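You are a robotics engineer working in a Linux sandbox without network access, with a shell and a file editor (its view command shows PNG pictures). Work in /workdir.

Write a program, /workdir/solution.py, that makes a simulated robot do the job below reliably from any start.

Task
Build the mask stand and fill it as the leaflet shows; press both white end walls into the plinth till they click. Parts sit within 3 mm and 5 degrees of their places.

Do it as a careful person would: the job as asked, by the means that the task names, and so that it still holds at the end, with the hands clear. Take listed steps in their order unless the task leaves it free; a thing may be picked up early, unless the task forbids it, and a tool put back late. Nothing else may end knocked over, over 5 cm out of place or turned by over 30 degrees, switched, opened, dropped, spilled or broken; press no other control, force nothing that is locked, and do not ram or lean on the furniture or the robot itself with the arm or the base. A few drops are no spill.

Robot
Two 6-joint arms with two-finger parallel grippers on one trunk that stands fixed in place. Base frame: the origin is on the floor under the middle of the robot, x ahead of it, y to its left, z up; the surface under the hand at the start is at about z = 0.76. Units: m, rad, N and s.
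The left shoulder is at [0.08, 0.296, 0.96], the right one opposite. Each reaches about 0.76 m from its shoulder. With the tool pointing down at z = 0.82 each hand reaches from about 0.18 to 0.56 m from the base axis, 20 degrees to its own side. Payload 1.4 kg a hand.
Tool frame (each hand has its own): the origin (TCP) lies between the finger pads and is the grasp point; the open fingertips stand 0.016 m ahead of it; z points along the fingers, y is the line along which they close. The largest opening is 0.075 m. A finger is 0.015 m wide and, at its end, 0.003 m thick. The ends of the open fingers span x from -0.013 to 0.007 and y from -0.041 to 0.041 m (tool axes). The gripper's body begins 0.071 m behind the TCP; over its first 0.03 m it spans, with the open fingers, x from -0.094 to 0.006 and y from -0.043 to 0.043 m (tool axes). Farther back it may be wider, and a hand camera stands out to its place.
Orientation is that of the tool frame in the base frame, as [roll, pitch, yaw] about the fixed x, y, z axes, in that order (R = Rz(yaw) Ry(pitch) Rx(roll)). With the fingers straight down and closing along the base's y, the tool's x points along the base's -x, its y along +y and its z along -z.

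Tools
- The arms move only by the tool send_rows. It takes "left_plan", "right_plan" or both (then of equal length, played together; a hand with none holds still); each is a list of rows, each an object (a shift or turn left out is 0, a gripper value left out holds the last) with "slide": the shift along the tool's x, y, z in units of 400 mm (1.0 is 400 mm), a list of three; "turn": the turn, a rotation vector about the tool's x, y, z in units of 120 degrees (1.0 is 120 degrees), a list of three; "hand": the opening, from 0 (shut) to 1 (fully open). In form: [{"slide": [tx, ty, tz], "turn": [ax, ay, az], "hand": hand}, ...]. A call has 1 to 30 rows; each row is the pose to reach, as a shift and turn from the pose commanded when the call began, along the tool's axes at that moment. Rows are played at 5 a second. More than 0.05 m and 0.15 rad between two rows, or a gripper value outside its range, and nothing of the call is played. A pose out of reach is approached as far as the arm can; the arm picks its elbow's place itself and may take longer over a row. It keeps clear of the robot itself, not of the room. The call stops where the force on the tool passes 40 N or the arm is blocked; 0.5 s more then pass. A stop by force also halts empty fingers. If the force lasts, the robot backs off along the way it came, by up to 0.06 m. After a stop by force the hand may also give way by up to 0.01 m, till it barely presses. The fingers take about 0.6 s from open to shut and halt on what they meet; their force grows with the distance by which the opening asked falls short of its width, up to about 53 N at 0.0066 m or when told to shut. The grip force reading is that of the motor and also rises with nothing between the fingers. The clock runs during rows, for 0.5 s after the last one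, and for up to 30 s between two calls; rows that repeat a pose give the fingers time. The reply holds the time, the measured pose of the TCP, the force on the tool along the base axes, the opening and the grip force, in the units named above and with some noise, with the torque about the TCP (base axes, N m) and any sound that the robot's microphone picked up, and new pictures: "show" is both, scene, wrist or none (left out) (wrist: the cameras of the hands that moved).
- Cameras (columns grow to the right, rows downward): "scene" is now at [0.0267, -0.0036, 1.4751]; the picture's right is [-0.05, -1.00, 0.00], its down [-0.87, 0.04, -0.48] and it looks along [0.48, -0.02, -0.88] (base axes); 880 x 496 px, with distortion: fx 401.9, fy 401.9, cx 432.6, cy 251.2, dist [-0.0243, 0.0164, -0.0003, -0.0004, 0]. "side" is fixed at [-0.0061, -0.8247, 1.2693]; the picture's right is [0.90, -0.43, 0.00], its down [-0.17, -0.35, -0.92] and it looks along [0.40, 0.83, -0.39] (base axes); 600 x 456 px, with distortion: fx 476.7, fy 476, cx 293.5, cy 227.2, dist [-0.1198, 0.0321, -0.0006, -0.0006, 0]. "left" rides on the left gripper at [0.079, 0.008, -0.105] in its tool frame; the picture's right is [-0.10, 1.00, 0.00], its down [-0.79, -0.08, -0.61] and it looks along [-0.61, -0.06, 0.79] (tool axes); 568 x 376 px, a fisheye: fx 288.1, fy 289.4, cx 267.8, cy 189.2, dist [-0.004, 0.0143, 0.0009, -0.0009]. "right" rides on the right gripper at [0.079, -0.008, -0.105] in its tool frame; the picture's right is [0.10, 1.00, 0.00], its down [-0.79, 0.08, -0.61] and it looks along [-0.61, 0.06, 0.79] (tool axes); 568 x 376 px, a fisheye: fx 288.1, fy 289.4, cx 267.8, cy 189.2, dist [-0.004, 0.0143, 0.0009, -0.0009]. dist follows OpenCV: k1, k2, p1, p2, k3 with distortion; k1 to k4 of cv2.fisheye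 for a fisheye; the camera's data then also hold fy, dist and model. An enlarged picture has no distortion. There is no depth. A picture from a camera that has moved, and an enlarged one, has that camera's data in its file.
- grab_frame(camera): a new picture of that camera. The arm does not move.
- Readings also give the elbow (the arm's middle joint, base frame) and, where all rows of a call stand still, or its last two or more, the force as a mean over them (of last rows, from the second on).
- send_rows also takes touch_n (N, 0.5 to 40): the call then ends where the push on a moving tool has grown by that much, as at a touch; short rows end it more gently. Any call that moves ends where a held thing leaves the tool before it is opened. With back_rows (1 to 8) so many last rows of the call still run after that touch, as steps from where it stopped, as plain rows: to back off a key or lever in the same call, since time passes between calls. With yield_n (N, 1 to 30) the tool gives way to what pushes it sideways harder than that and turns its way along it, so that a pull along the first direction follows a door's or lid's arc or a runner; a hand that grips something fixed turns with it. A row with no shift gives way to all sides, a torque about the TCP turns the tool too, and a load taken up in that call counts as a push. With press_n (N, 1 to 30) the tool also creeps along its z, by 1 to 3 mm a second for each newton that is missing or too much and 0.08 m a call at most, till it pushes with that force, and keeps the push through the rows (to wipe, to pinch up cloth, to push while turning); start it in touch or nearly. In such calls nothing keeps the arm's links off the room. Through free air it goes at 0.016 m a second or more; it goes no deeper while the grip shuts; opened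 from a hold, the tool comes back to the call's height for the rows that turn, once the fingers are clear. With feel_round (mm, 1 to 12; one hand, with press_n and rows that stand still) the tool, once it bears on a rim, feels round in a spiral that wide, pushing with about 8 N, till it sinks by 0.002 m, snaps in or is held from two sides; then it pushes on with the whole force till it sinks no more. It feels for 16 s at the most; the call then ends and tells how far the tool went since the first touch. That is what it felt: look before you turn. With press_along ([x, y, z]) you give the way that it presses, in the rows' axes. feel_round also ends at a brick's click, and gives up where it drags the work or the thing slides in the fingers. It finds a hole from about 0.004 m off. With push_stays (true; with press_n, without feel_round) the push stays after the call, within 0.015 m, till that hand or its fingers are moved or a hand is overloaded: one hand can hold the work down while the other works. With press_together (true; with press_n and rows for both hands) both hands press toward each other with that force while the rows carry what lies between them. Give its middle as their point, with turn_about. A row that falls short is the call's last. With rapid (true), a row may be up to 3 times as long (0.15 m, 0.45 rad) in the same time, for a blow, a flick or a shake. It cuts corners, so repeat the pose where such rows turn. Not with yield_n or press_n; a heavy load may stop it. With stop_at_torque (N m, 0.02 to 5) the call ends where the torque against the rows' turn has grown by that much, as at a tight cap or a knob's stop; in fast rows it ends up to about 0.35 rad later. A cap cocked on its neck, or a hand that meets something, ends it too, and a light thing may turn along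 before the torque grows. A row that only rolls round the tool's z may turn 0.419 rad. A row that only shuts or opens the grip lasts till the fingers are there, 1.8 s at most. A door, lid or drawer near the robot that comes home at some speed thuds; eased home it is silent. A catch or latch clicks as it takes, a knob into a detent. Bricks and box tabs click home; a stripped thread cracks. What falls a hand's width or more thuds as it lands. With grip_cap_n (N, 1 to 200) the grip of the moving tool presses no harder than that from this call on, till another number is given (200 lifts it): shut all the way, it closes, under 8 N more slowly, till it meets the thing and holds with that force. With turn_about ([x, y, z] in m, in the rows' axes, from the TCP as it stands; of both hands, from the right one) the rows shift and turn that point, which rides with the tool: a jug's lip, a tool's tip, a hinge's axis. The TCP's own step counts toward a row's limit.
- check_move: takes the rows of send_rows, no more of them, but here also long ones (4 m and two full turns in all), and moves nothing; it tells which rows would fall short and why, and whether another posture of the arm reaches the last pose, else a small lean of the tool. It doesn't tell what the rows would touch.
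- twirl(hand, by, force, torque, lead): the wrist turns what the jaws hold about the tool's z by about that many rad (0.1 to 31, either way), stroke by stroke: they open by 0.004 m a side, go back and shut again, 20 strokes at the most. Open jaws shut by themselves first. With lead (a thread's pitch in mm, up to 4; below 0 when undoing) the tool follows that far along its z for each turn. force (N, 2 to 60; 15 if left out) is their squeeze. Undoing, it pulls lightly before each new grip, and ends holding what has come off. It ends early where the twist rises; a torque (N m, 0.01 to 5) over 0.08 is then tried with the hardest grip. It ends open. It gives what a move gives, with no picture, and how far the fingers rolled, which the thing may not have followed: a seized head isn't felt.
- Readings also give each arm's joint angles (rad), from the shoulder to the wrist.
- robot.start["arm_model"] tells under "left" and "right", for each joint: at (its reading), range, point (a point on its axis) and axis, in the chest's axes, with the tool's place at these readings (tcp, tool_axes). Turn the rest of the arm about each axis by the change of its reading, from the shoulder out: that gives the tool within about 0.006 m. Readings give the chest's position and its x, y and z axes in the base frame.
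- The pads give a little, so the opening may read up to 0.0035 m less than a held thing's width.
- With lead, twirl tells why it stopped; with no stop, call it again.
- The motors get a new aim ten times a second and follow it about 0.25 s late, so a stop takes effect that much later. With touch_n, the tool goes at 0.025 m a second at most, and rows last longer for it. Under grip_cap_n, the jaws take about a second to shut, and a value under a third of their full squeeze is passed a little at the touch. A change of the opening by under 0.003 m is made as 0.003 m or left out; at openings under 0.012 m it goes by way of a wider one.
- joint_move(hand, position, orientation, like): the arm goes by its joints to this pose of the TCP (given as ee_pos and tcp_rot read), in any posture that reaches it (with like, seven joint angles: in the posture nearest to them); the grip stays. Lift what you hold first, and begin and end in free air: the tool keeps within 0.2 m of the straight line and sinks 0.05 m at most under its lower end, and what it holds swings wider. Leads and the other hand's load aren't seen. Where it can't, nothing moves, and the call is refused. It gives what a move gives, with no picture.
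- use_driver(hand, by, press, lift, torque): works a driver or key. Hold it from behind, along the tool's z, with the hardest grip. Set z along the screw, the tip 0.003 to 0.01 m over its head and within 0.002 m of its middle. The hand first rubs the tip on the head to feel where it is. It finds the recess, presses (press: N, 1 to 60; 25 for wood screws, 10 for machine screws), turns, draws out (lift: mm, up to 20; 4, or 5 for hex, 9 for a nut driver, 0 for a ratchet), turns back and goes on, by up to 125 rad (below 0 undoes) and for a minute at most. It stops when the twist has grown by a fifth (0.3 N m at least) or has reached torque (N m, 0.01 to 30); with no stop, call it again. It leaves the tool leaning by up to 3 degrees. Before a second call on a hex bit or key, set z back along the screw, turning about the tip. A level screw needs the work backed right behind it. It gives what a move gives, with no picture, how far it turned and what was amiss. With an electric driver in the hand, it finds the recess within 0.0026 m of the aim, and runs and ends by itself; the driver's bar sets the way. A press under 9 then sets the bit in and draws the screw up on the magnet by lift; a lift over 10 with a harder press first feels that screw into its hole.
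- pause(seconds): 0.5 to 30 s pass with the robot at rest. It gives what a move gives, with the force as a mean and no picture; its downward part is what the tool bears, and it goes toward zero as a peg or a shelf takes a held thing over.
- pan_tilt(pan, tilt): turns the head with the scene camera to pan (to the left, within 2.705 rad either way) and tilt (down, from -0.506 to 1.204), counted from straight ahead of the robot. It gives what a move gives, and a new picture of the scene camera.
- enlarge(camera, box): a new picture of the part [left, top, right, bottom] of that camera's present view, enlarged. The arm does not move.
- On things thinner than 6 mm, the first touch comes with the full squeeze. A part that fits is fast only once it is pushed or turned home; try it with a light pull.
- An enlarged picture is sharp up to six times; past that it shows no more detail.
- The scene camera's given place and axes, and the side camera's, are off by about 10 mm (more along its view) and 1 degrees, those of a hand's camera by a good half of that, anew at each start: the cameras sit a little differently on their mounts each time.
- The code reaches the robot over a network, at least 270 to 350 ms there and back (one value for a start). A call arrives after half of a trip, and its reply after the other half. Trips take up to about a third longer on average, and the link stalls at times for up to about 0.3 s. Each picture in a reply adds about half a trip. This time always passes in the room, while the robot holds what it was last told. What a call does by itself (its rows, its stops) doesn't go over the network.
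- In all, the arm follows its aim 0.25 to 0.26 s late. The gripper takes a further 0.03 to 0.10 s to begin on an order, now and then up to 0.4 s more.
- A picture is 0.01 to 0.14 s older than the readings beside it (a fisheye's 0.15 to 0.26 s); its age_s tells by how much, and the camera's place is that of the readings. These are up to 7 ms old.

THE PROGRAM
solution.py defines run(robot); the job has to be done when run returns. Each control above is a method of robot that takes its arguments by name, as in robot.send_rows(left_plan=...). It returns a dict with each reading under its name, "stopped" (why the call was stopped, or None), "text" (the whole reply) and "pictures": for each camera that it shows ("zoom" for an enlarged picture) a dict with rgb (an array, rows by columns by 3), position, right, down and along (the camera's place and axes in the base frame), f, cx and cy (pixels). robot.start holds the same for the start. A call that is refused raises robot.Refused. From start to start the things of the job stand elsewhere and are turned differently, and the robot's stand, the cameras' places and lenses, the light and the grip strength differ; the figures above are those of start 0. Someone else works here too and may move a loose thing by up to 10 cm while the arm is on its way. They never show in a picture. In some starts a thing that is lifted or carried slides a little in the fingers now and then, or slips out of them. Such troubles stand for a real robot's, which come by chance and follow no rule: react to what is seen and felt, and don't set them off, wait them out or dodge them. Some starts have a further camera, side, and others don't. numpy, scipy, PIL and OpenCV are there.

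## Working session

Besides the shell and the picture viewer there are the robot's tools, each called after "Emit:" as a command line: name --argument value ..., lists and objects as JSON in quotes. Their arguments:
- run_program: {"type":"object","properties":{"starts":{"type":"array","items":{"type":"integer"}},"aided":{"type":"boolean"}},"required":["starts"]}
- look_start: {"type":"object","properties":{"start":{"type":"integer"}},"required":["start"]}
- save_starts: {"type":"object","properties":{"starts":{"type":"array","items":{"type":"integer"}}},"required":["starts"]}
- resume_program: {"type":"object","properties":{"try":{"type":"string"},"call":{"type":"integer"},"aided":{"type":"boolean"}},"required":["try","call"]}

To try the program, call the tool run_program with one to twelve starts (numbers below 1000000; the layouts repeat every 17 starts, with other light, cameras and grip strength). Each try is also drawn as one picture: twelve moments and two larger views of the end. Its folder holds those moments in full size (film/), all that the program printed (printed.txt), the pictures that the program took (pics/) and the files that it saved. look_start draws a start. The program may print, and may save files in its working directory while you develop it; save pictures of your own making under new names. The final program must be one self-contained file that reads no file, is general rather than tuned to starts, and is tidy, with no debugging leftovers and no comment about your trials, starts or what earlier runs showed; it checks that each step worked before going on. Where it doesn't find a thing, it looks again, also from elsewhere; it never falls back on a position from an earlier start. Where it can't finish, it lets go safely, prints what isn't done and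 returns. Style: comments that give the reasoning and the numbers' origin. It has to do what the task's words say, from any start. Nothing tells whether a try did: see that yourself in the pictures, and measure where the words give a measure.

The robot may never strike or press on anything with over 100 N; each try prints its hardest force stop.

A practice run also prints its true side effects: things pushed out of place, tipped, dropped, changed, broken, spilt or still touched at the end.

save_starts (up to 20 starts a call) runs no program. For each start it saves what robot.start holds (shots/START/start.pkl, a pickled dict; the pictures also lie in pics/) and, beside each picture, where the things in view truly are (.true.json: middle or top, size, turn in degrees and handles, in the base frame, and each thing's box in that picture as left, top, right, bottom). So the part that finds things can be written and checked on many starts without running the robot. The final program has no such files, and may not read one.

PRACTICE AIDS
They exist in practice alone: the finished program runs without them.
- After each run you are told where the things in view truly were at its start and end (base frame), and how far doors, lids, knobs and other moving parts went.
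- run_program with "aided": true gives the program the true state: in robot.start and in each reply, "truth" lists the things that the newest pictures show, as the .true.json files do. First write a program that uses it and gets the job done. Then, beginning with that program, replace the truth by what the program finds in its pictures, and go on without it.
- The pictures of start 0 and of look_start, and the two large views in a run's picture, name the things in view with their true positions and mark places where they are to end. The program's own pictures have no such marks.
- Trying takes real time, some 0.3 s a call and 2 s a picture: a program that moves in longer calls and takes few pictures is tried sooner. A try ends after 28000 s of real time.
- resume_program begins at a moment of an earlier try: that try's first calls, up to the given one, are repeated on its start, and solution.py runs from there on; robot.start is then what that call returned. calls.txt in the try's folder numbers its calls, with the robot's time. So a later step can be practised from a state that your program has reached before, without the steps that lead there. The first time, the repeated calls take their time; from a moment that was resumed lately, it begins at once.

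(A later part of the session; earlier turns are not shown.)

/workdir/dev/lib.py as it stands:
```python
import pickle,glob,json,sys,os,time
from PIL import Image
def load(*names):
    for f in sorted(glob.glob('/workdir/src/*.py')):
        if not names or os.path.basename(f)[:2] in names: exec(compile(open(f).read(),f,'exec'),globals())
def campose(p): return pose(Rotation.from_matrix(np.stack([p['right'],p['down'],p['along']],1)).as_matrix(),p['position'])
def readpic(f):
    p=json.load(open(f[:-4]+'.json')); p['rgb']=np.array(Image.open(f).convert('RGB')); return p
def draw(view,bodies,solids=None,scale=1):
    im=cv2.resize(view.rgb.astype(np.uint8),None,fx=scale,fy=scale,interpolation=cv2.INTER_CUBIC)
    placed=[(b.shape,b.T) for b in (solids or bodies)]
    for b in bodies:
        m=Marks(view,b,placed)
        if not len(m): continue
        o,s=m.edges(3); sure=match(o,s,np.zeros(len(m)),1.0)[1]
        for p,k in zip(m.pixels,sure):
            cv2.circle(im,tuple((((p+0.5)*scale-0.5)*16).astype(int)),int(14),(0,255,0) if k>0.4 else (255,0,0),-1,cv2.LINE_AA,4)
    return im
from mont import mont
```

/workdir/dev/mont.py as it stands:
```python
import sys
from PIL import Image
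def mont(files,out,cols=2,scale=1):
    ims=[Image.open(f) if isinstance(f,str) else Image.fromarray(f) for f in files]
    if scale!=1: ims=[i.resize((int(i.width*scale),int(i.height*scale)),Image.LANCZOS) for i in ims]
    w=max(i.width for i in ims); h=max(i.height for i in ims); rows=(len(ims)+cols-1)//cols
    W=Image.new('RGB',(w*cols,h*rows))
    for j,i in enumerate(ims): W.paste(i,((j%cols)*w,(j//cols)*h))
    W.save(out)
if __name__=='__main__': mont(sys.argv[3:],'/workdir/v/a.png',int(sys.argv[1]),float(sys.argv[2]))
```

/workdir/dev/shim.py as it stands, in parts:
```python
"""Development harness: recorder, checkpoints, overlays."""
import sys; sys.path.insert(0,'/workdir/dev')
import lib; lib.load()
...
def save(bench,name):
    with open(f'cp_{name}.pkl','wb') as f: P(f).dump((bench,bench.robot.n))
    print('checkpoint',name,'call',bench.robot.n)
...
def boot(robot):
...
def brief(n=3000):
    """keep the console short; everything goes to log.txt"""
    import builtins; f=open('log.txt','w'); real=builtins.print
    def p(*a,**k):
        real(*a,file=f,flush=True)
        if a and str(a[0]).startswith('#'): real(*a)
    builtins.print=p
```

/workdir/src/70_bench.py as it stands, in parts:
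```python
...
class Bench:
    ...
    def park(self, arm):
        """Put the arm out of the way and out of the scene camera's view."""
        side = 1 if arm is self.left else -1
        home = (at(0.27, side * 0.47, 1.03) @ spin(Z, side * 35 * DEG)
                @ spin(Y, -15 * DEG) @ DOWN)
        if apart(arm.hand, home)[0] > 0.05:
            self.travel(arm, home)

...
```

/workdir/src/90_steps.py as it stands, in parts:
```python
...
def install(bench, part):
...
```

```bash
cd /workdir/runs/011_start6; cut -c1-190 log.txt | sed 's/ sd\[[^]]*\]//'
```

```text
mount 0.9230769230769231 [0.4 2.1 8.3 | -0.6 1.3 0.2]
  [9] look l d[-1.2 3.4 0.1 | 2.6 -0.5 -2.2] all:973/0.90 plinth:224/0.98  0.6s
mount 0.925 [-5.0 -4.0 4.6 | -0.2 0.7 0.1]
  [15] look r d[-5.7 4.8 5.3 | 3.4 -2.6 -4.1] all:1025/0.91 plinth:227/0.97  0.6s
checkpoint left_wall call 15
== left wall
  [18] look r d[0.1 0.0 -0.3 | 0.3 -0.1 0.1] all:1979/0.88 leftwal:514/0.87  0.6s
  [20] look r d[-0.8 0.3 0.0 | -0.1 -0.1 -0.2] all:1073/0.84 leftwal:387/0.73  0.5s
  [25] look r d[0.5 -0.6 0.1 | -0.0 0.1 0.1] all:2044/0.89 leftwal:625/0.87  grip[0.2 1.7 -0.4 | -0.2 0.2 0.7] 0.6s
  [29] look r d[-0.9 -1.3 -2.9 | -0.4 0.3 -0.3] all:1334/0.83 plinth:143/0.97 leftwal:526/0.80  grip[0.2 -0.8 0.2 | 0.5 -0.0 0.0] 0.5s
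  [32] look r d[-2.0 0.6 0.8 | -0.1 0.1 -0.1] all:1358/0.86 plinth:149/0.98 leftwal:535/0.81  grip[0.0 -0.2 0.0 | 0.2 -0.0 0.0] 0.5s
  [36] look r d[-0.4 0.4 -0.4 | 0.1 -0.0 0.1] all:1312/0.86 plinth:202/0.97 leftwal:463/0.81  grip[0.1 -0.4 -0.1 | -0.3 -0.1 0.1] 0.5s
height -0.005159497284227868
stage -0.003 0.002916300956181011
  [40] heard: snap
  [45] look r d[1.5 0.3 -0.3 | 0.3 -0.1 0.4] all:1528/0.90 plinth:232/0.95 leftwal:470/0.83  0.6s
placed [ 1.41 -0.09  0.56] [ 0.09 -0.21 -0.26]
checkpoint right_wall call 45
== right wall
  [48] look r d[1.4 -1.6 0.5 | 0.1 -0.0 0.1] all:1372/0.89 rightwa:567/0.89  0.4s
  [50] look r d[0.1 0.2 0.3 | 0.0 0.3 -0.0] all:613/0.90 rightwa:351/0.90  0.3s
  [55] look r d[0.0 0.3 -0.3 | -0.1 -0.2 0.0] all:1244/0.89 rightwa:531/0.88  grip[0.1 0.2 -0.1 | 0.4 0.1 0.2] 0.4s
  [58] look r d[1.3 -0.7 0.1 | 0.0 -0.1 -0.0] all:2036/0.88 plinth:401/0.92 rightwa:357/0.83  grip[-0.0 0.2 -0.2 | 0.0 0.1 0.1] 0.5s
  [61] look r d[-0.0 0.3 -0.1 | -0.1 -0.1 0.1] all:2047/0.89 plinth:411/0.93 rightwa:371/0.84  grip[0.0 0.0 -0.0 | -0.0 0.1 0.0] 0.5s
  [67] look r d[-0.3 -0.1 -0.5 | 0.0 -0.3 0.0] all:1870/0.89 plinth:344/0.95 rightwa:315/0.85  grip[-0.2 -0.5 0.1 | 0.6 0.2 0.4] 0.5s
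height -0.007688880111328698
stage -0.003 0.0010597364775795381
  [70] heard: snap
  [75] look r d[0.8 -0.1 0.6 | -0.0 0.2 -0.2] all:2096/0.89 plinth:357/0.95 rightwa:404/0.84  0.5s
placed [ 0.03 -0.94  0.69] [-0.1  -0.09 -0.15]
checkpoint blue_panel call 75
== blue panel
  [81] look l d[3.6 1.4 1.9 | -1.2 0.5 0.1] all:1652/0.84 bluepan:467/0.97  0.8s
  [83] look l d[0.6 1.8 0.4 | 0.1 0.2 0.1] all:306/0.78 bluepan:141/0.95  0.3s
  [89] look l d[-0.8 -1.1 -0.3 | 0.1 0.0 -0.2] all:1110/0.83 bluepan:364/0.93  grip[0.5 0.2 -0.6 | 0.2 0.4 0.1] 0.5s
  [90] stopped in row 7 (left hand): the held thing left the tool; the commanded pose is now the measured one
Traceback (most recent call last):

  File "<frozen runpy>", line 203, in _run_module_as_main

  File "<frozen runpy>", line 88, in _run_code


  File "solution.py", line 7, in run
    install(b,p)
    ~~~~~~~^^^^^

  File "/workdir/src/90_steps.py", line 135, in install
    lower_into(bench, arm, place, part.entry, 0.011 if part is bench.rail else part.entry)
    ~~~~~~~~~~^^^^^^^^^^^^^^^^^^^^^^^^^^^^^^^^^^^^^^^^^^^^^^^^^^^^^^^^^^^^^^^^^^^^^^^^^^^^

  File "/workdir/src/90_steps.py", line 73, in lower_into
    bench.travel(arm, hand_at(entry + 0.012))
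    ~~~~~~~~~~~~^^^^^^^^^^^^^^^^^^^^^^^^^^^^^

  File "/workdir/src/70_bench.py", line 91, in travel
    arm.follow(paced(route, 0.03 if arm.load else 0.045), opening=opening)
    ~~~~~~~~~~^^^^^^^^^^^^^^^^^^^^^^^^^^^^^^^^^^^^^^^^^^^^^^^^^^^^^^^^^^^^

  File "/workdir/src/60_arm.py", line 172, in follow
    told = self.play(q + self.sag + np.outer(sizes, self.TREMOR), **options)

  File "/workdir/src/60_arm.py", line 152, in play
    raise Trouble(f"the {self.side} arm was stopped: "
                  f"{self.reply['stopped'] or 'out of reach'}")

lib.Trouble: the left arm was stopped: stopped in row 7 (left hand): the held thing left the tool; the commanded pose is now the measured one
```

```bash
cd /workdir/runs/011_start6; ls film; tail -12 calls.txt; python3 ../../dev/mont.py 2 0.7 o081.jpg o083.jpg o089.jpg film/$(ls film | tail -1)
```

```text
00_0s.png
01_22s.png
02_42s.png
03_65s.png
04_79s.png
05_97s.png
06_109s.png
07_129s.png
08_145s.png
09_177s.png
10_200s.png
11_233s.png
79 210.9 s send_rows
80 211.3 s enlarge
81 212.3 s enlarge
82 217.6 s send_rows
83 218.0 s enlarge
84 221.8 s send_rows
85 223.4 s send_rows
86 225.1 s pause
87 229.1 s send_rows
88 229.5 s enlarge
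89 230.3 s enlarge
90 233.2 s send_rows
```

View /workdir/v/a.png

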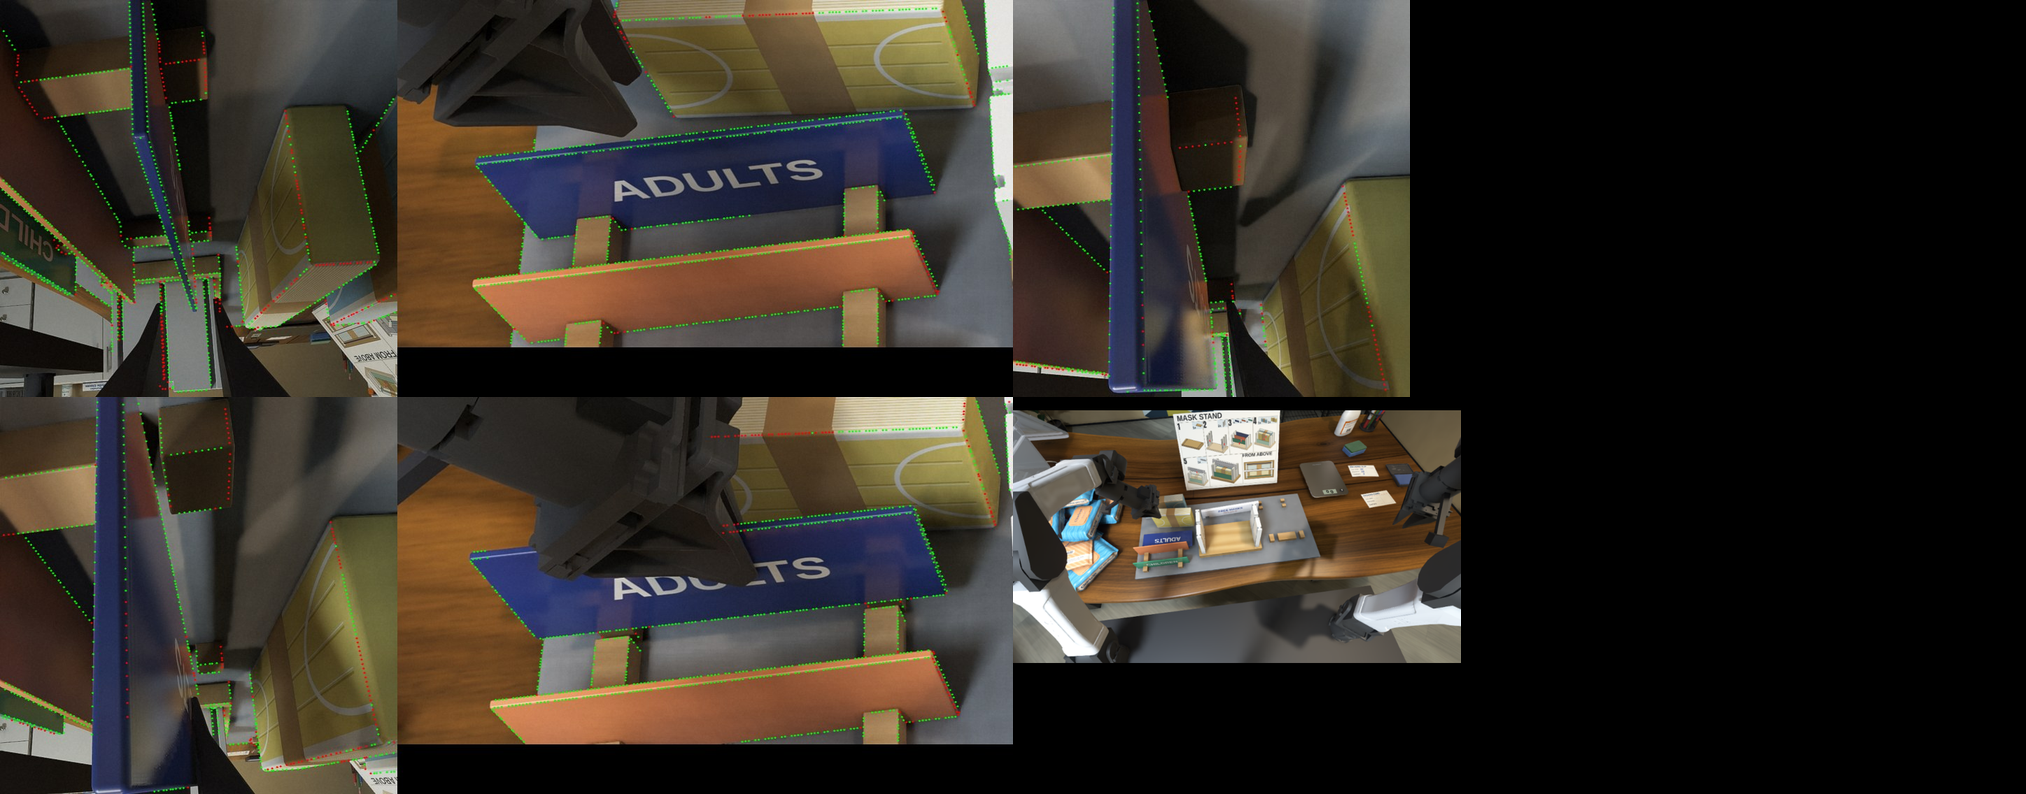

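```bash
cd /workdir; cat > solution.py <<'E'
import sys; sys.path.insert(0,'/workdir/dev')
from shim import *
def run(robot):
    brief(); b=boot(robot)
    for p in b.parts:
        save(b,p.name.replace(' ','_')); print('==',p.name)
        try: install(b,p)
        except Trouble as e:
            print('#',p.name,e); return
    for a in b.arms: b.park(a)
    print('# done')
E
cat > dev/lg.sh <<'E'
#!/bin/bash
# lg.sh run pattern : compact log
cat /workdir/runs/$1/log.txt | sed 's/ sd\[[^]]*\]//; s/ [0-9.]*s$//' | grep -v checkpoint | cut -c1-170 | sed -n "${2:-1,\$}p"
E
chmod +x dev/lg.sh
```

```text
(no output)
```

Emit:
run_program --starts '[23,14,1,9]'

```text
start 23: the program ran to its end; ended at 465 s after 180 calls; force stops 0; side effects: ms small is still touched; picture: runs/012_start23/film.png
truly, at the start (base frame, m): green panel middle [0.35, 0.217, 0.794], turned -90.0 degrees; orange panel middle [0.405, 0.217, 0.8], turned -90.0 degrees; blue panel middle [0.46, 0.217, 0.806], turned -90.0 degrees; yellow mask bundle middle [0.527, 0.175, 0.813], turned 85.0 degrees; blue mask bundle middle [0.587, 0.215, 0.817], turned -90.0 degrees; header rail middle [0.553, -0.051, 0.793], turned -86.0 degrees; grooved end wall middle [0.405, -0.21, 0.836], turned -90.0 degrees; grooved end wall middle [0.405, -0.295, 0.836], turned -90.0 degrees; mask stand plinth middle [0.425, -0.03, 0.782], turned -90.0 degrees; grey parts board middle [0.465, -0.02, 0.773], turned -90.0 degrees; wet wipe pack middle [0.384, 0.488, 0.785], turned -40.0 degrees; travel wipe sachet middle [0.403, 0.538, 0.815], turned -78.0 degrees; wet wipe pack middle [0.552, 0.509, 0.836], turned -7.0 degrees; wet wipe pack middle [0.464, 0.559, 0.785], turned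 -37.0 degrees
truly, at the end (base frame, m): green panel middle [0.379, -0.029, 0.816], turned -90.0 degrees; orange panel middle [0.425, -0.03, 0.822], turned -90.0 degrees; blue panel middle [0.473, -0.03, 0.828], turned -90.0 degrees; yellow mask bundle middle [0.527, 0.174, 0.839], turned 85.0 degrees; blue mask bundle middle [0.587, 0.215, 0.817], turned -90.0 degrees; header rail middle [0.553, -0.051, 0.793], turned -86.0 degrees; grooved end wall middle [0.425, 0.068, 0.844], turned -90.0 degrees; grooved end wall middle [0.425, -0.128, 0.844], turned -90.0 degrees; grey parts board middle [0.465, -0.02, 0.773], turned -90.0 degrees; mask stand plinth middle [0.425, -0.03, 0.782], turned -90.0 degrees; wet wipe pack middle [0.658, 0.462, 0.785], turned -4.0 degrees; wet wipe pack middle [0.552, 0.509, 0.836], turned -7.0 degrees; mask stand leaflet middle [0.803, -0.079, 0.893], turned -91.0 degrees; wet wipe pack middle [0.384, 0.488, 0.785], turned -40.0 degrees; travel wipe sachet middle [0.403, 0.538, 0.815], turned -78.0 degrees; wet wipe pack middle [0.464, 0.559, 0.785], turned -37.0 degrees
truly, parts that move: kitchen scale tare button slides from 0 (shut) to 2 (open) mm: -0 at the start, -0 to -0 on the way, -0 at the end
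# yellow bundle the left arm finds no clear way

start 14: the program ran to its end; ended at 515 s after 195 calls; force stops 0; side effects: ms small is still touched; picture: runs/012_start14/film.png
truly, at the start (base frame, m): green panel middle [0.25, 0.218, 0.794], turned -90.0 degrees; orange panel middle [0.305, 0.217, 0.8], turned -90.0 degrees; blue panel middle [0.36, 0.217, 0.806], turned -90.0 degrees; yellow mask bundle middle [0.5, 0.268, 0.813], turned 83.0 degrees; blue mask bundle middle [0.489, 0.08, 0.817], turned 75.0 degrees; header rail middle [0.409, -0.333, 0.793], turned -85.0 degrees; grooved end wall middle [0.305, -0.21, 0.836], turned -90.0 degrees; grooved end wall middle [0.333, -0.294, 0.836], turned -89.0 degrees; mask stand plinth middle [0.325, -0.03, 0.782], turned -90.0 degrees; grey parts board middle [0.365, -0.02, 0.773], turned -90.0 degrees; wet wipe pack middle [0.284, 0.488, 0.785], turned -40.0 degrees; travel wipe sachet middle [0.303, 0.538, 0.815], turned -78.0 degrees; wet wipe pack middle [0.452, 0.509, 0.836], turned -7.0 degrees
truly, at the end (base frame, m): green panel middle [0.279, -0.029, 0.816], turned -91.0 degrees; orange panel middle [0.326, -0.03, 0.822], turned -91.0 degrees; blue panel middle [0.372, -0.031, 0.828], turned -91.0 degrees; yellow mask bundle middle [0.5, 0.27, 0.838], turned 83.0 degrees; blue mask bundle middle [0.489, 0.08, 0.817], turned 75.0 degrees; header rail middle [0.409, -0.333, 0.793], turned -85.0 degrees; grooved end wall middle [0.327, 0.068, 0.844], turned -91.0 degrees; grooved end wall middle [0.324, -0.128, 0.844], turned -91.0 degrees; wet wipe pack middle [0.558, 0.462, 0.785], turned -4.0 degrees; wet wipe pack middle [0.452, 0.509, 0.836], turned -7.0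 degrees; wet wipe pack middle [0.542, 0.565, 0.876], turned -87.0 degrees; wet wipe pack middle [0.284, 0.488, 0.785], turned -40.0 degrees; wet wipe pack middle [0.364, 0.559, 0.785], turned -37.0 degrees; travel wipe sachet middle [0.303, 0.538, 0.815], turned -78.0 degrees; grey parts board middle [0.365, -0.02, 0.773], turned -90.0 degrees; kitchen scale tare button middle [0.504, -0.555, 0.779], slid to -0.0 (shut 0.0, open 0.002)
truly, parts that move: kitchen scale tare button slides from 0 (shut) to 2 (open) mm: -0 at the start, -0 to -0 on the way, -0 at the end
# yellow bundle the left arm finds no clear way

start 1: the program ran to its end; ended at 260 s after 97 calls; force stops 0; side effects: ms end1 is still touched; picture: runs/012_start1/film.png
truly, at the start (base frame, m): green panel middle [0.3, 0.217, 0.794], turned -90.0 degrees; orange panel middle [0.355, 0.217, 0.8], turned -90.0 degrees; blue panel middle [0.41, 0.217, 0.806], turned -90.0 degrees; yellow mask bundle middle [0.477, 0.263, 0.813], turned -106.0 degrees; blue mask bundle middle [0.546, 0.246, 0.817], turned 93.0 degrees; header rail middle [0.526, -0.02, 0.793], turned -120.0 degrees; grooved end wall middle [0.355, -0.21, 0.836], turned -90.0 degrees; grooved end wall middle [0.355, -0.295, 0.836], turned -90.0 degrees; mask stand plinth middle [0.375, -0.03, 0.782], turned -90.0 degrees; grey parts board middle [0.415, -0.02, 0.773], turned -90.0 degrees; wet wipe pack middle [0.334, 0.488, 0.785], turned -40.0 degrees; travel wipe sachet middle [0.353, 0.538, 0.815], turned -78.0 degrees; wet wipe pack middle [0.502, 0.509, 0.836], turned -7.0 degrees; wet wipe pack middle [0.414, 0.559, 0.785], turned -37.0 degrees; wet wipe pack middle [0.608, 0.462, 0.785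], turned -4.0 degrees; wet wipe pack middle [0.592, 0.565, 0.876], turned -87.0 degrees
truly, at the end (base frame, m): green panel middle [0.3, 0.217, 0.794], turned -90.0 degrees; orange panel middle [0.355, 0.217, 0.8], turned -90.0 degrees; blue panel middle [0.41, 0.217, 0.806], turned -90.0 degrees; yellow mask bundle middle [0.477, 0.263, 0.813], turned -106.0 degrees; blue mask bundle middle [0.546, 0.246, 0.817], turned 93.0 degrees; header rail middle [0.526, -0.02, 0.793], turned -120.0 degrees; grooved end wall middle [0.375, 0.067, 0.844], turned -90.0 degrees; grooved end wall middle [0.378, -0.128, 0.857], turned -90.0 degrees; mask stand plinth middle [0.375, -0.031, 0.782], turned -90.0 degrees; grey parts board middle [0.415, -0.02, 0.773], turned -90.0 degrees; travel wipe sachet middle [0.353, 0.538, 0.815], turned -78.0 degrees; wet wipe pack middle [0.334, 0.488, 0.785], turned -40.0 degrees; wet wipe pack middle [0.414, 0.559, 0.785], turned -37.0 degrees; wet wipe pack middle [0.502, 0.509, 0.836], turned -7.0 degrees; travel wipe sachet middle [0.283, 0.666, 0.766], turned -126.0 degrees; travel wipe sachet middle [0.303, 0.697, 0.778], turned -114.0 degrees
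truly, parts that move: kitchen scale tare button slides from 0 (shut) to 2 (open) mm: -0 at the start, -0 to -0 on the way, -0 at the end
# right wall the right wall does not go in

start 9: the program ran to its end; ended at 356 s after 134 calls; force stops 0; side effects: ms end0 is still touched; ms mid is still touched; picture: runs/012_start9/film.png
truly, at the start (base frame, m): green panel middle [0.35, 0.117, 0.794], turned -90.0 degrees; orange panel middle [0.405, 0.117, 0.8], turned -90.0 degrees; blue panel middle [0.46, 0.117, 0.806], turned -90.0 degrees; yellow mask bundle middle [0.603, -0.12, 0.813], turned 92.0 degrees; blue mask bundle middle [0.612, 0.089, 0.817], turned 71.0 degrees; header rail middle [0.541, -0.28, 0.793], turned -94.0 degrees; grooved end wall middle [0.405, -0.31, 0.836], turned -90.0 degrees; grooved end wall middle [0.405, -0.395, 0.836], turned -90.0 degrees; mask stand plinth middle [0.425, -0.13, 0.782], turned -90.0 degrees; grey parts board middle [0.465, -0.12, 0.773], turned -90.0 degrees; wet wipe pack middle [0.384, 0.388, 0.785], turned -40.0 degrees; travel wipe sachet middle [0.403, 0.438, 0.815], turned -78.0 degrees; wet wipe pack middle [0.552, 0.409, 0.836], turned -7.0 degrees; wet wipe pack middle [0.464, 0.459, 0.785], turned -37.0 degrees
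truly, at the end (base frame, m): green panel middle [0.35, 0.117, 0.794], turned -90.0 degrees; orange panel middle [0.425, -0.13, 0.831], turned -90.0 degrees; blue panel middle [0.472, -0.13, 0.828], turned -90.0 degrees; yellow mask bundle middle [0.603, -0.12, 0.813], turned 92.0 degrees; blue mask bundle middle [0.612, 0.089, 0.817], turned 71.0 degrees; header rail middle [0.541, -0.28, 0.793], turned -94.0 degrees; grooved end wall middle [0.426, -0.032, 0.845], turned -90.0 degrees; grooved end wall middle [0.425, -0.228, 0.844], turned -90.0 degrees; mask stand plinth middle [0.424, -0.13, 0.782], turned -90.0 degrees; grey parts board middle [0.465, -0.12, 0.773], turned -90.0 degrees; mask stand leaflet middle [0.794, -0.177, 0.893], turned -88.0 degrees
truly, parts that move: kitchen scale tare button slides from 0 (shut) to 2 (open) mm: -0 at the start, -0 to -0 on the way, -0 at the end
# orange panel the orange panel jams
```

```bash
cd /workdir/runs; for d in 012_*; do echo "--- $d"; grep -v "look\|checkpoint\|stage\|mount" $d/log.txt | cut -c1-120 | tr '\n' ';' | sed 's/==/\n/g'; echo; done
```

```text
--- 012_start1

 left wall;height -0.007799149547096211;  [42] heard: snap;placed [ 0.72 -0.01  0.4 ] [ 0.03 -0.08 -0.15];
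 right wall;height 0.0009208988329320721;height 0.0011422638742413973;height 0.002512521790066896;height 0.0009405534013342109;# right wall the right wall does not go in;
--- 012_start14

 left wall;height -0.008537162805257686;  [41] heard: snap;placed [ 0.1  -0.15  1.04] [ 0.1   0.03 -0.19];
 right wall;height 0.000837586195662746;height -0.006183756748602772;  [83] heard: snap;placed [-0.31 -0.24  1.24] [0.05 0.08 0.18];
 blue panel;height -0.00948925124985131;placed [ 0.4  -0.9   0.66] [ 0.04 -0.04  0.18];
 orange panel;height -0.00878541291611619;  [145] heard: pop;placed [ 0.51 -0.99  1.  ] [ 0.17 -0.17 -0.02];
 green panel;height -0.008011963163353897;placed [ 0.95 -0.51  0.57] [ 0.12 -0.26  0.07];
 yellow bundle;# yellow bundle the left arm finds no clear way;
--- 012_start23

 left wall;height -0.007556342593184523;  [41] heard: snap;placed [-0.14 -0.11  1.22] [0.08 0.13 0.02];
 right wall;height -0.007355379856936735;  [71] heard: snap;placed [-0.42 -0.62  0.88] [0.04 0.12 0.15];
 blue panel;height -0.008078451294647543;  [101] heard: pop;  [104] heard: pop;placed [-0.33 -1.2   3.1 ] [ 0.53 -0.42  0.36];
 orange panel;height -0.010199293422704231;placed [ 0.03 -0.19  0.55] [ 0.48 -0.32  0.23];
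 green panel;height -0.008930528263059845;placed [ 0.92 -1.22  0.68] [ 0.19 -0.46  0.12];
 yellow bundle;# yellow bundle the left arm finds no clear way;
--- 012_start9

 left wall;height -0.007662100891139636;  [41] heard: snap;placed [1.21 0.32 0.26] [ 0.1  -0.23  0.03];
 right wall;height -0.007008164417809604;  [71] heard: snap;placed [ 0.41 -0.4   0.43] [ 0.01 -0.07  0.06];
 blue panel;  [94] heard: pop;  [97] heard: snap;height -0.006286391714602116;  [101] heard: pop;placed [ 0.99 -0.82  0.32] [ 0.09 -0.37  0.14];
 orange panel;height -0.007977245897831775;  [134] heard: pop;# orange panel the orange panel jams;
```

```bash
cd /workdir; for r in 012_start23 012_start9; do echo $r; dev/lg.sh $r | sed -n '/== blue panel/,/== green/p' | sed 's/all:[^ ]* //'; done; dev/lg.sh 012_start1 | sed -n '/== right wall/,$p'| sed 's/all:[^ ]* //'; sed -n '88,108p' runs/012_start23/calls.txt | tr '\n' ';'
```

```text
012_start23
== blue panel
  [82] look l d[4.0 3.0 2.3 | -1.5 0.5 0.4] bluepan:445/0.94 
  [84] look l d[0.6 0.6 0.3 | 0.2 0.2 -0.2] bluepan:114/0.86 
  [89] look l d[-0.3 -0.9 -0.4 | 0.0 -0.0 0.1] bluepan:331/0.93  grip[0.2 -0.2 -0.8 | 0.3 -0.2 -0.1]
  [93] look l d[1.8 0.5 -1.3 | 0.6 0.1 0.2] plinth:271/0.92 bluepan:267/0.93  grip[-0.1 -0.4 -0.1 | -0.0 -0.2 0.1]
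  [96] look l d[-0.0 0.5 -0.4 | 0.2 0.0 0.1] plinth:271/0.93 bluepan:264/0.93  grip[0.0 0.1 0.1 | 0.1 0.0 -0.0]
  [100] look l d[-0.9 -0.9 -0.0 | -0.1 -0.1 -0.2] plinth:279/0.94 bluepan:264/0.93  grip[-0.0 0.0 -0.0 | -0.1 -0.0 -0.0]
height -0.008078451294647543
  [101] heard: pop
stage 0.08019116152901434 0.07992740117457497
stage 0.05246077435267623 0.051806439131320034
stage 0.024730387176338117 0.022319102489505877
  [104] heard: pop
stage -0.003 0.005080104879800397
  [108] look l d[0.0 0.6 0.4 | -0.1 0.0 0.0] plinth:254/0.95 bluepan:212/0.95 
placed [-0.33 -1.2   3.1 ] [ 0.53 -0.42  0.36]
== orange panel
  [111] look l d[-0.6 -1.3 -0.3 | -0.4 -0.2 0.0] orangep:485/0.98 
  [113] look l d[0.2 -0.5 0.2 | -0.1 -0.0 0.0] orangep:151/0.96 
  [119] look l d[-0.2 -0.3 -0.1 | 0.1 0.1 -0.1] orangep:364/0.94  grip[0.1 -0.9 -1.4 | 0.0 -0.1 0.3]
  [123] look l d[-1.1 -1.9 -0.9 | 0.2 -0.3 0.0] plinth:253/0.78 orangep:343/0.93  grip[-0.3 -0.3 -0.8 | -0.1 -0.3 -0.1]
  [126] look l d[0.4 1.3 -0.3 | 0.1 0.1 0.1] plinth:259/0.79 orangep:347/0.92  grip[0.0 -0.0 0.2 | -0.0 0.0 0.0]
  [130] look l d[0.4 -0.7 -0.1 | -0.3 0.1 -0.1] plinth:265/0.79 orangep:338/0.92  grip[0.1 -0.0 0.2 | -0.1 0.0 0.0]
height -0.010199293422704231
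stage 0.07860052993297183 0.07942896131539508
stage 0.051400353288647886 0.0526219074943723
stage 0.024200176644323945 0.024162951914838634
stage -0.003 0.0013294960420648305
  [138] look l d[0.1 -0.0 1.1 | 0.4 0.0 -0.1] plinth:393/0.92 orangep:286/0.97 
placed [ 0.03 -0.19  0.55] [ 0.48 -0.32  0.23]
== green panel
012_start9
== blue panel
  [81] look l d[4.7 2.2 3.4 | -2.5 1.1 0.0] bluepan:293/0.96 
  [83] look l d[-0.2 -1.2 -1.0 | -0.2 0.6 0.1] bluepan:20/0.71 
  [89] look l d[-0.3 1.1 0.4 | 0.3 -0.5 -0.2] bluepan:252/0.92  grip[0.3 2.2 11.1 | 1.0 -0.0 0.4]
  [93] look l d[0.1 3.6 -3.6 | 0.4 0.1 -0.0] plinth:264/0.96 bluepan:214/0.94  grip[0.0 -0.9 -0.2 | 0.1 -0.1 0.1]
  [94] heard: pop
  [96] look l d[0.3 -0.5 0.0 | 0.2 -0.0 -0.0] plinth:275/0.90 bluepan:242/0.91  grip[-0.2 2.1 5.2 | -1.5 0.0 0.0]
  [97] heard: snap
  [100] look l d[1.5 -0.7 1.4 | -0.0 -0.1 -0.1] plinth:261/0.93 bluepan:246/0.90  grip[-0.0 -0.1 -0.1 | 0.3 -0.1 -0.1]
height -0.006286391714602116
  [101] heard: pop
stage 0.08153520621404842 0.08115055882686209
stage 0.053356804142698944 0.05414392769443537
stage 0.02517840207134947 0.02761134110075523
stage -0.003 0.001226769390918003
  [108] look l d[-0.9 -0.1 0.3 | 0.0 -0.2 0.1] plinth:247/0.96 bluepan:190/0.95 
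placed [ 0.99 -0.82  0.32] [ 0.09 -0.37  0.14]
== orange panel
  [111] look l d[0.6 0.9 0.4 | -0.0 -0.3 0.2] orangep:352/0.96 
  [113] look l d[0.2 0.4 0.5 | -0.1 0.3 -0.0] orangep:70/0.86 
  [119] look l d[-0.7 -0.7 0.0 | 0.1 -0.1 -0.1] orangep:305/0.94  grip[0.4 0.2 -0.1 | 0.0 0.3 0.1]
  [123] look l d[1.7 0.9 0.6 | 0.4 -0.3 0.2] plinth:247/0.81 orangep:259/0.95  grip[-0.5 -0.5 -0.7 | 0.1 -0.8 0.0]
  [126] look l d[-1.3 -0.9 -0.1 | 0.0 -0.0 -0.1] plinth:238/0.83 orangep:257/0.94  grip[0.1 0.1 -0.0 | 0.1 0.1 0.0]
  [130] look l d[-0.1 0.1 0.2 | -0.1 -0.0 -0.2] plinth:246/0.82 orangep:240/0.87  grip[0.1 0.3 0.1 | 0.0 0.1 -0.0]
height -0.007977245897831775
stage 0.08026706557662618 0.08061276152241317
stage 0.052511377051084114 0.05469650125378174
stage 0.024755688525542052 0.026364932172176753
  [134] heard: pop
stage -0.003 0.010032237067157196
# orange panel the orange panel jams
== right wall
  [51] look r d[-0.2 1.3 -0.5 | -0.0 -0.1 -0.1] rightwa:562/0.90 
  [53] look r d[0.8 -0.8 -0.5 | 0.4 -0.0 0.0] rightwa:237/0.94 
  [58] look r d[-0.5 0.8 0.8 | -0.3 0.2 -0.2] rightwa:511/0.87  grip[0.1 -0.8 1.5 | 0.1 0.5 0.3]
  [61] look r d[0.3 -0.3 0.6 | 0.0 -0.1 0.0] plinth:393/0.93 rightwa:319/0.89  grip[-0.2 0.3 -0.7 | -0.1 -0.1 -0.0]
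  [64] look r d[-0.2 -0.0 -0.1 | 0.0 0.0 0.0] plinth:395/0.94 rightwa:319/0.91  grip[-0.0 0.0 0.0 | 0.0 0.0 0.0]
  [70] look r d[0.4 -0.5 0.6 | -0.0 -0.2 -0.1] plinth:377/0.96 rightwa:313/0.90  grip[-0.0 0.1 -0.2 | 0.0 0.0 -0.0]
height 0.0009208988329320721
  [73] look r d[-0.2 0.5 -0.6 | 0.1 0.2 0.1] plinth:364/0.97 rightwa:325/0.89  grip[0.1 -0.2 0.3 | 0.0 -0.0 -0.1]
  [79] look r d[0.3 -1.0 1.1 | -0.0 0.0 -0.2] plinth:438/0.92 rightwa:304/0.88  grip[-0.2 0.2 -0.4 | 0.0 -0.0 -0.0]
height 0.0011422638742413973
  [82] look r d[-0.3 1.2 -1.0 | 0.0 0.1 0.2] plinth:416/0.94 rightwa:355/0.87  grip[0.2 -0.2 0.3 | 0.0 0.1 -0.2]
  [88] look r d[0.4 -0.9 0.7 | 0.0 -0.2 -0.2] plinth:388/0.97 rightwa:304/0.87  grip[-0.2 0.1 -0.4 | 0.1 -0.1 0.2]
height 0.002512521790066896
  [91] look r d[-0.2 0.5 -1.1 | -0.0 0.1 0.1] plinth:411/0.97 rightwa:307/0.88  grip[-0.0 0.1 -0.2 | -0.0 -0.0 -0.0]
  [97] look r d[0.1 -0.6 0.8 | -0.2 -0.2 -0.1] plinth:403/0.96 rightwa:305/0.88  grip[0.0 -0.1 0.2 | -0.0 0.0 0.0]
height 0.0009405534013342109
# right wall the right wall does not go in
88 217.2 s enlarge;89 217.9 s enlarge;90 225.5 s send_rows;91 229.4 s send_rows;92 229.7 s enlarge;93 230.4 s enlarge;94 234.3 s send_rows;95 234.6 s enlarge;96 235.2 s enlarge;97 238.9 s send_rows;98 243.6 s send_rows;99 243.9 s enlarge;100 244.5 s enlarge;101 250.1 s send_rows;102 255.2 s send_rows;103 260.0 s send_rows;104 264.8 s send_rows;105 266.5 s send_rows;106 271.5 s send_rows;107 271.8 s enlarge;108 272.5 s enlarge;
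```

```bash
cd /workdir; ls; wc -l src/* dev/*; ls runs; cat solution.py
```

```text
dev
pics
runs
shots
solution.py
src
start0
v
     99 src/10_geometry.py
     84 src/20_kinematics.py
    136 src/30_shapes.py
     38 src/35_parts.py
    240 src/40_vision.py
     68 src/50_clearance.py
    186 src/60_arm.py
     70 src/65_route.py
    189 src/70_bench.py
     89 src/80_grips.py
    141 src/90_steps.py
      0 dev/__pycache__
     59 dev/base.py
      7 dev/bias.pkl
      4 dev/camsA.pkl
      3 dev/camsB.pkl
     27 dev/layouts.py
      3 dev/lg.sh
     19 dev/lib.py
     10 dev/mont.py
     74 dev/shim.py
     20 dev/t1.py
     11 dev/t10.py
     10 dev/t11.py
     18 dev/t12.py
     21 dev/t2.py
     54 dev/t3.py
     29 dev/t4.py
     25 dev/t5.py
     32 dev/t6.py
     28 dev/t7.py
     27 dev/t8.py
     18 dev/t9.py
   1839 total
002_start6
003_start6
004_start6
005_start6
006_start6
007_start14
007_start6
008_start6
009_start6
010_start6
011_start6
012_start1
012_start14
012_start23
012_start9
import sys; sys.path.insert(0,'/workdir/dev')
from shim import *
def run(robot):
    brief(); b=boot(robot)
    for p in b.parts:
        save(b,p.name.replace(' ','_')); print('==',p.name)
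        try: install(b,p)
        except Trouble as e:
            print('#',p.name,e); return
    for a in b.arms: b.park(a)
    print('# done')wc: dev/__pycache__: Is a directory
```

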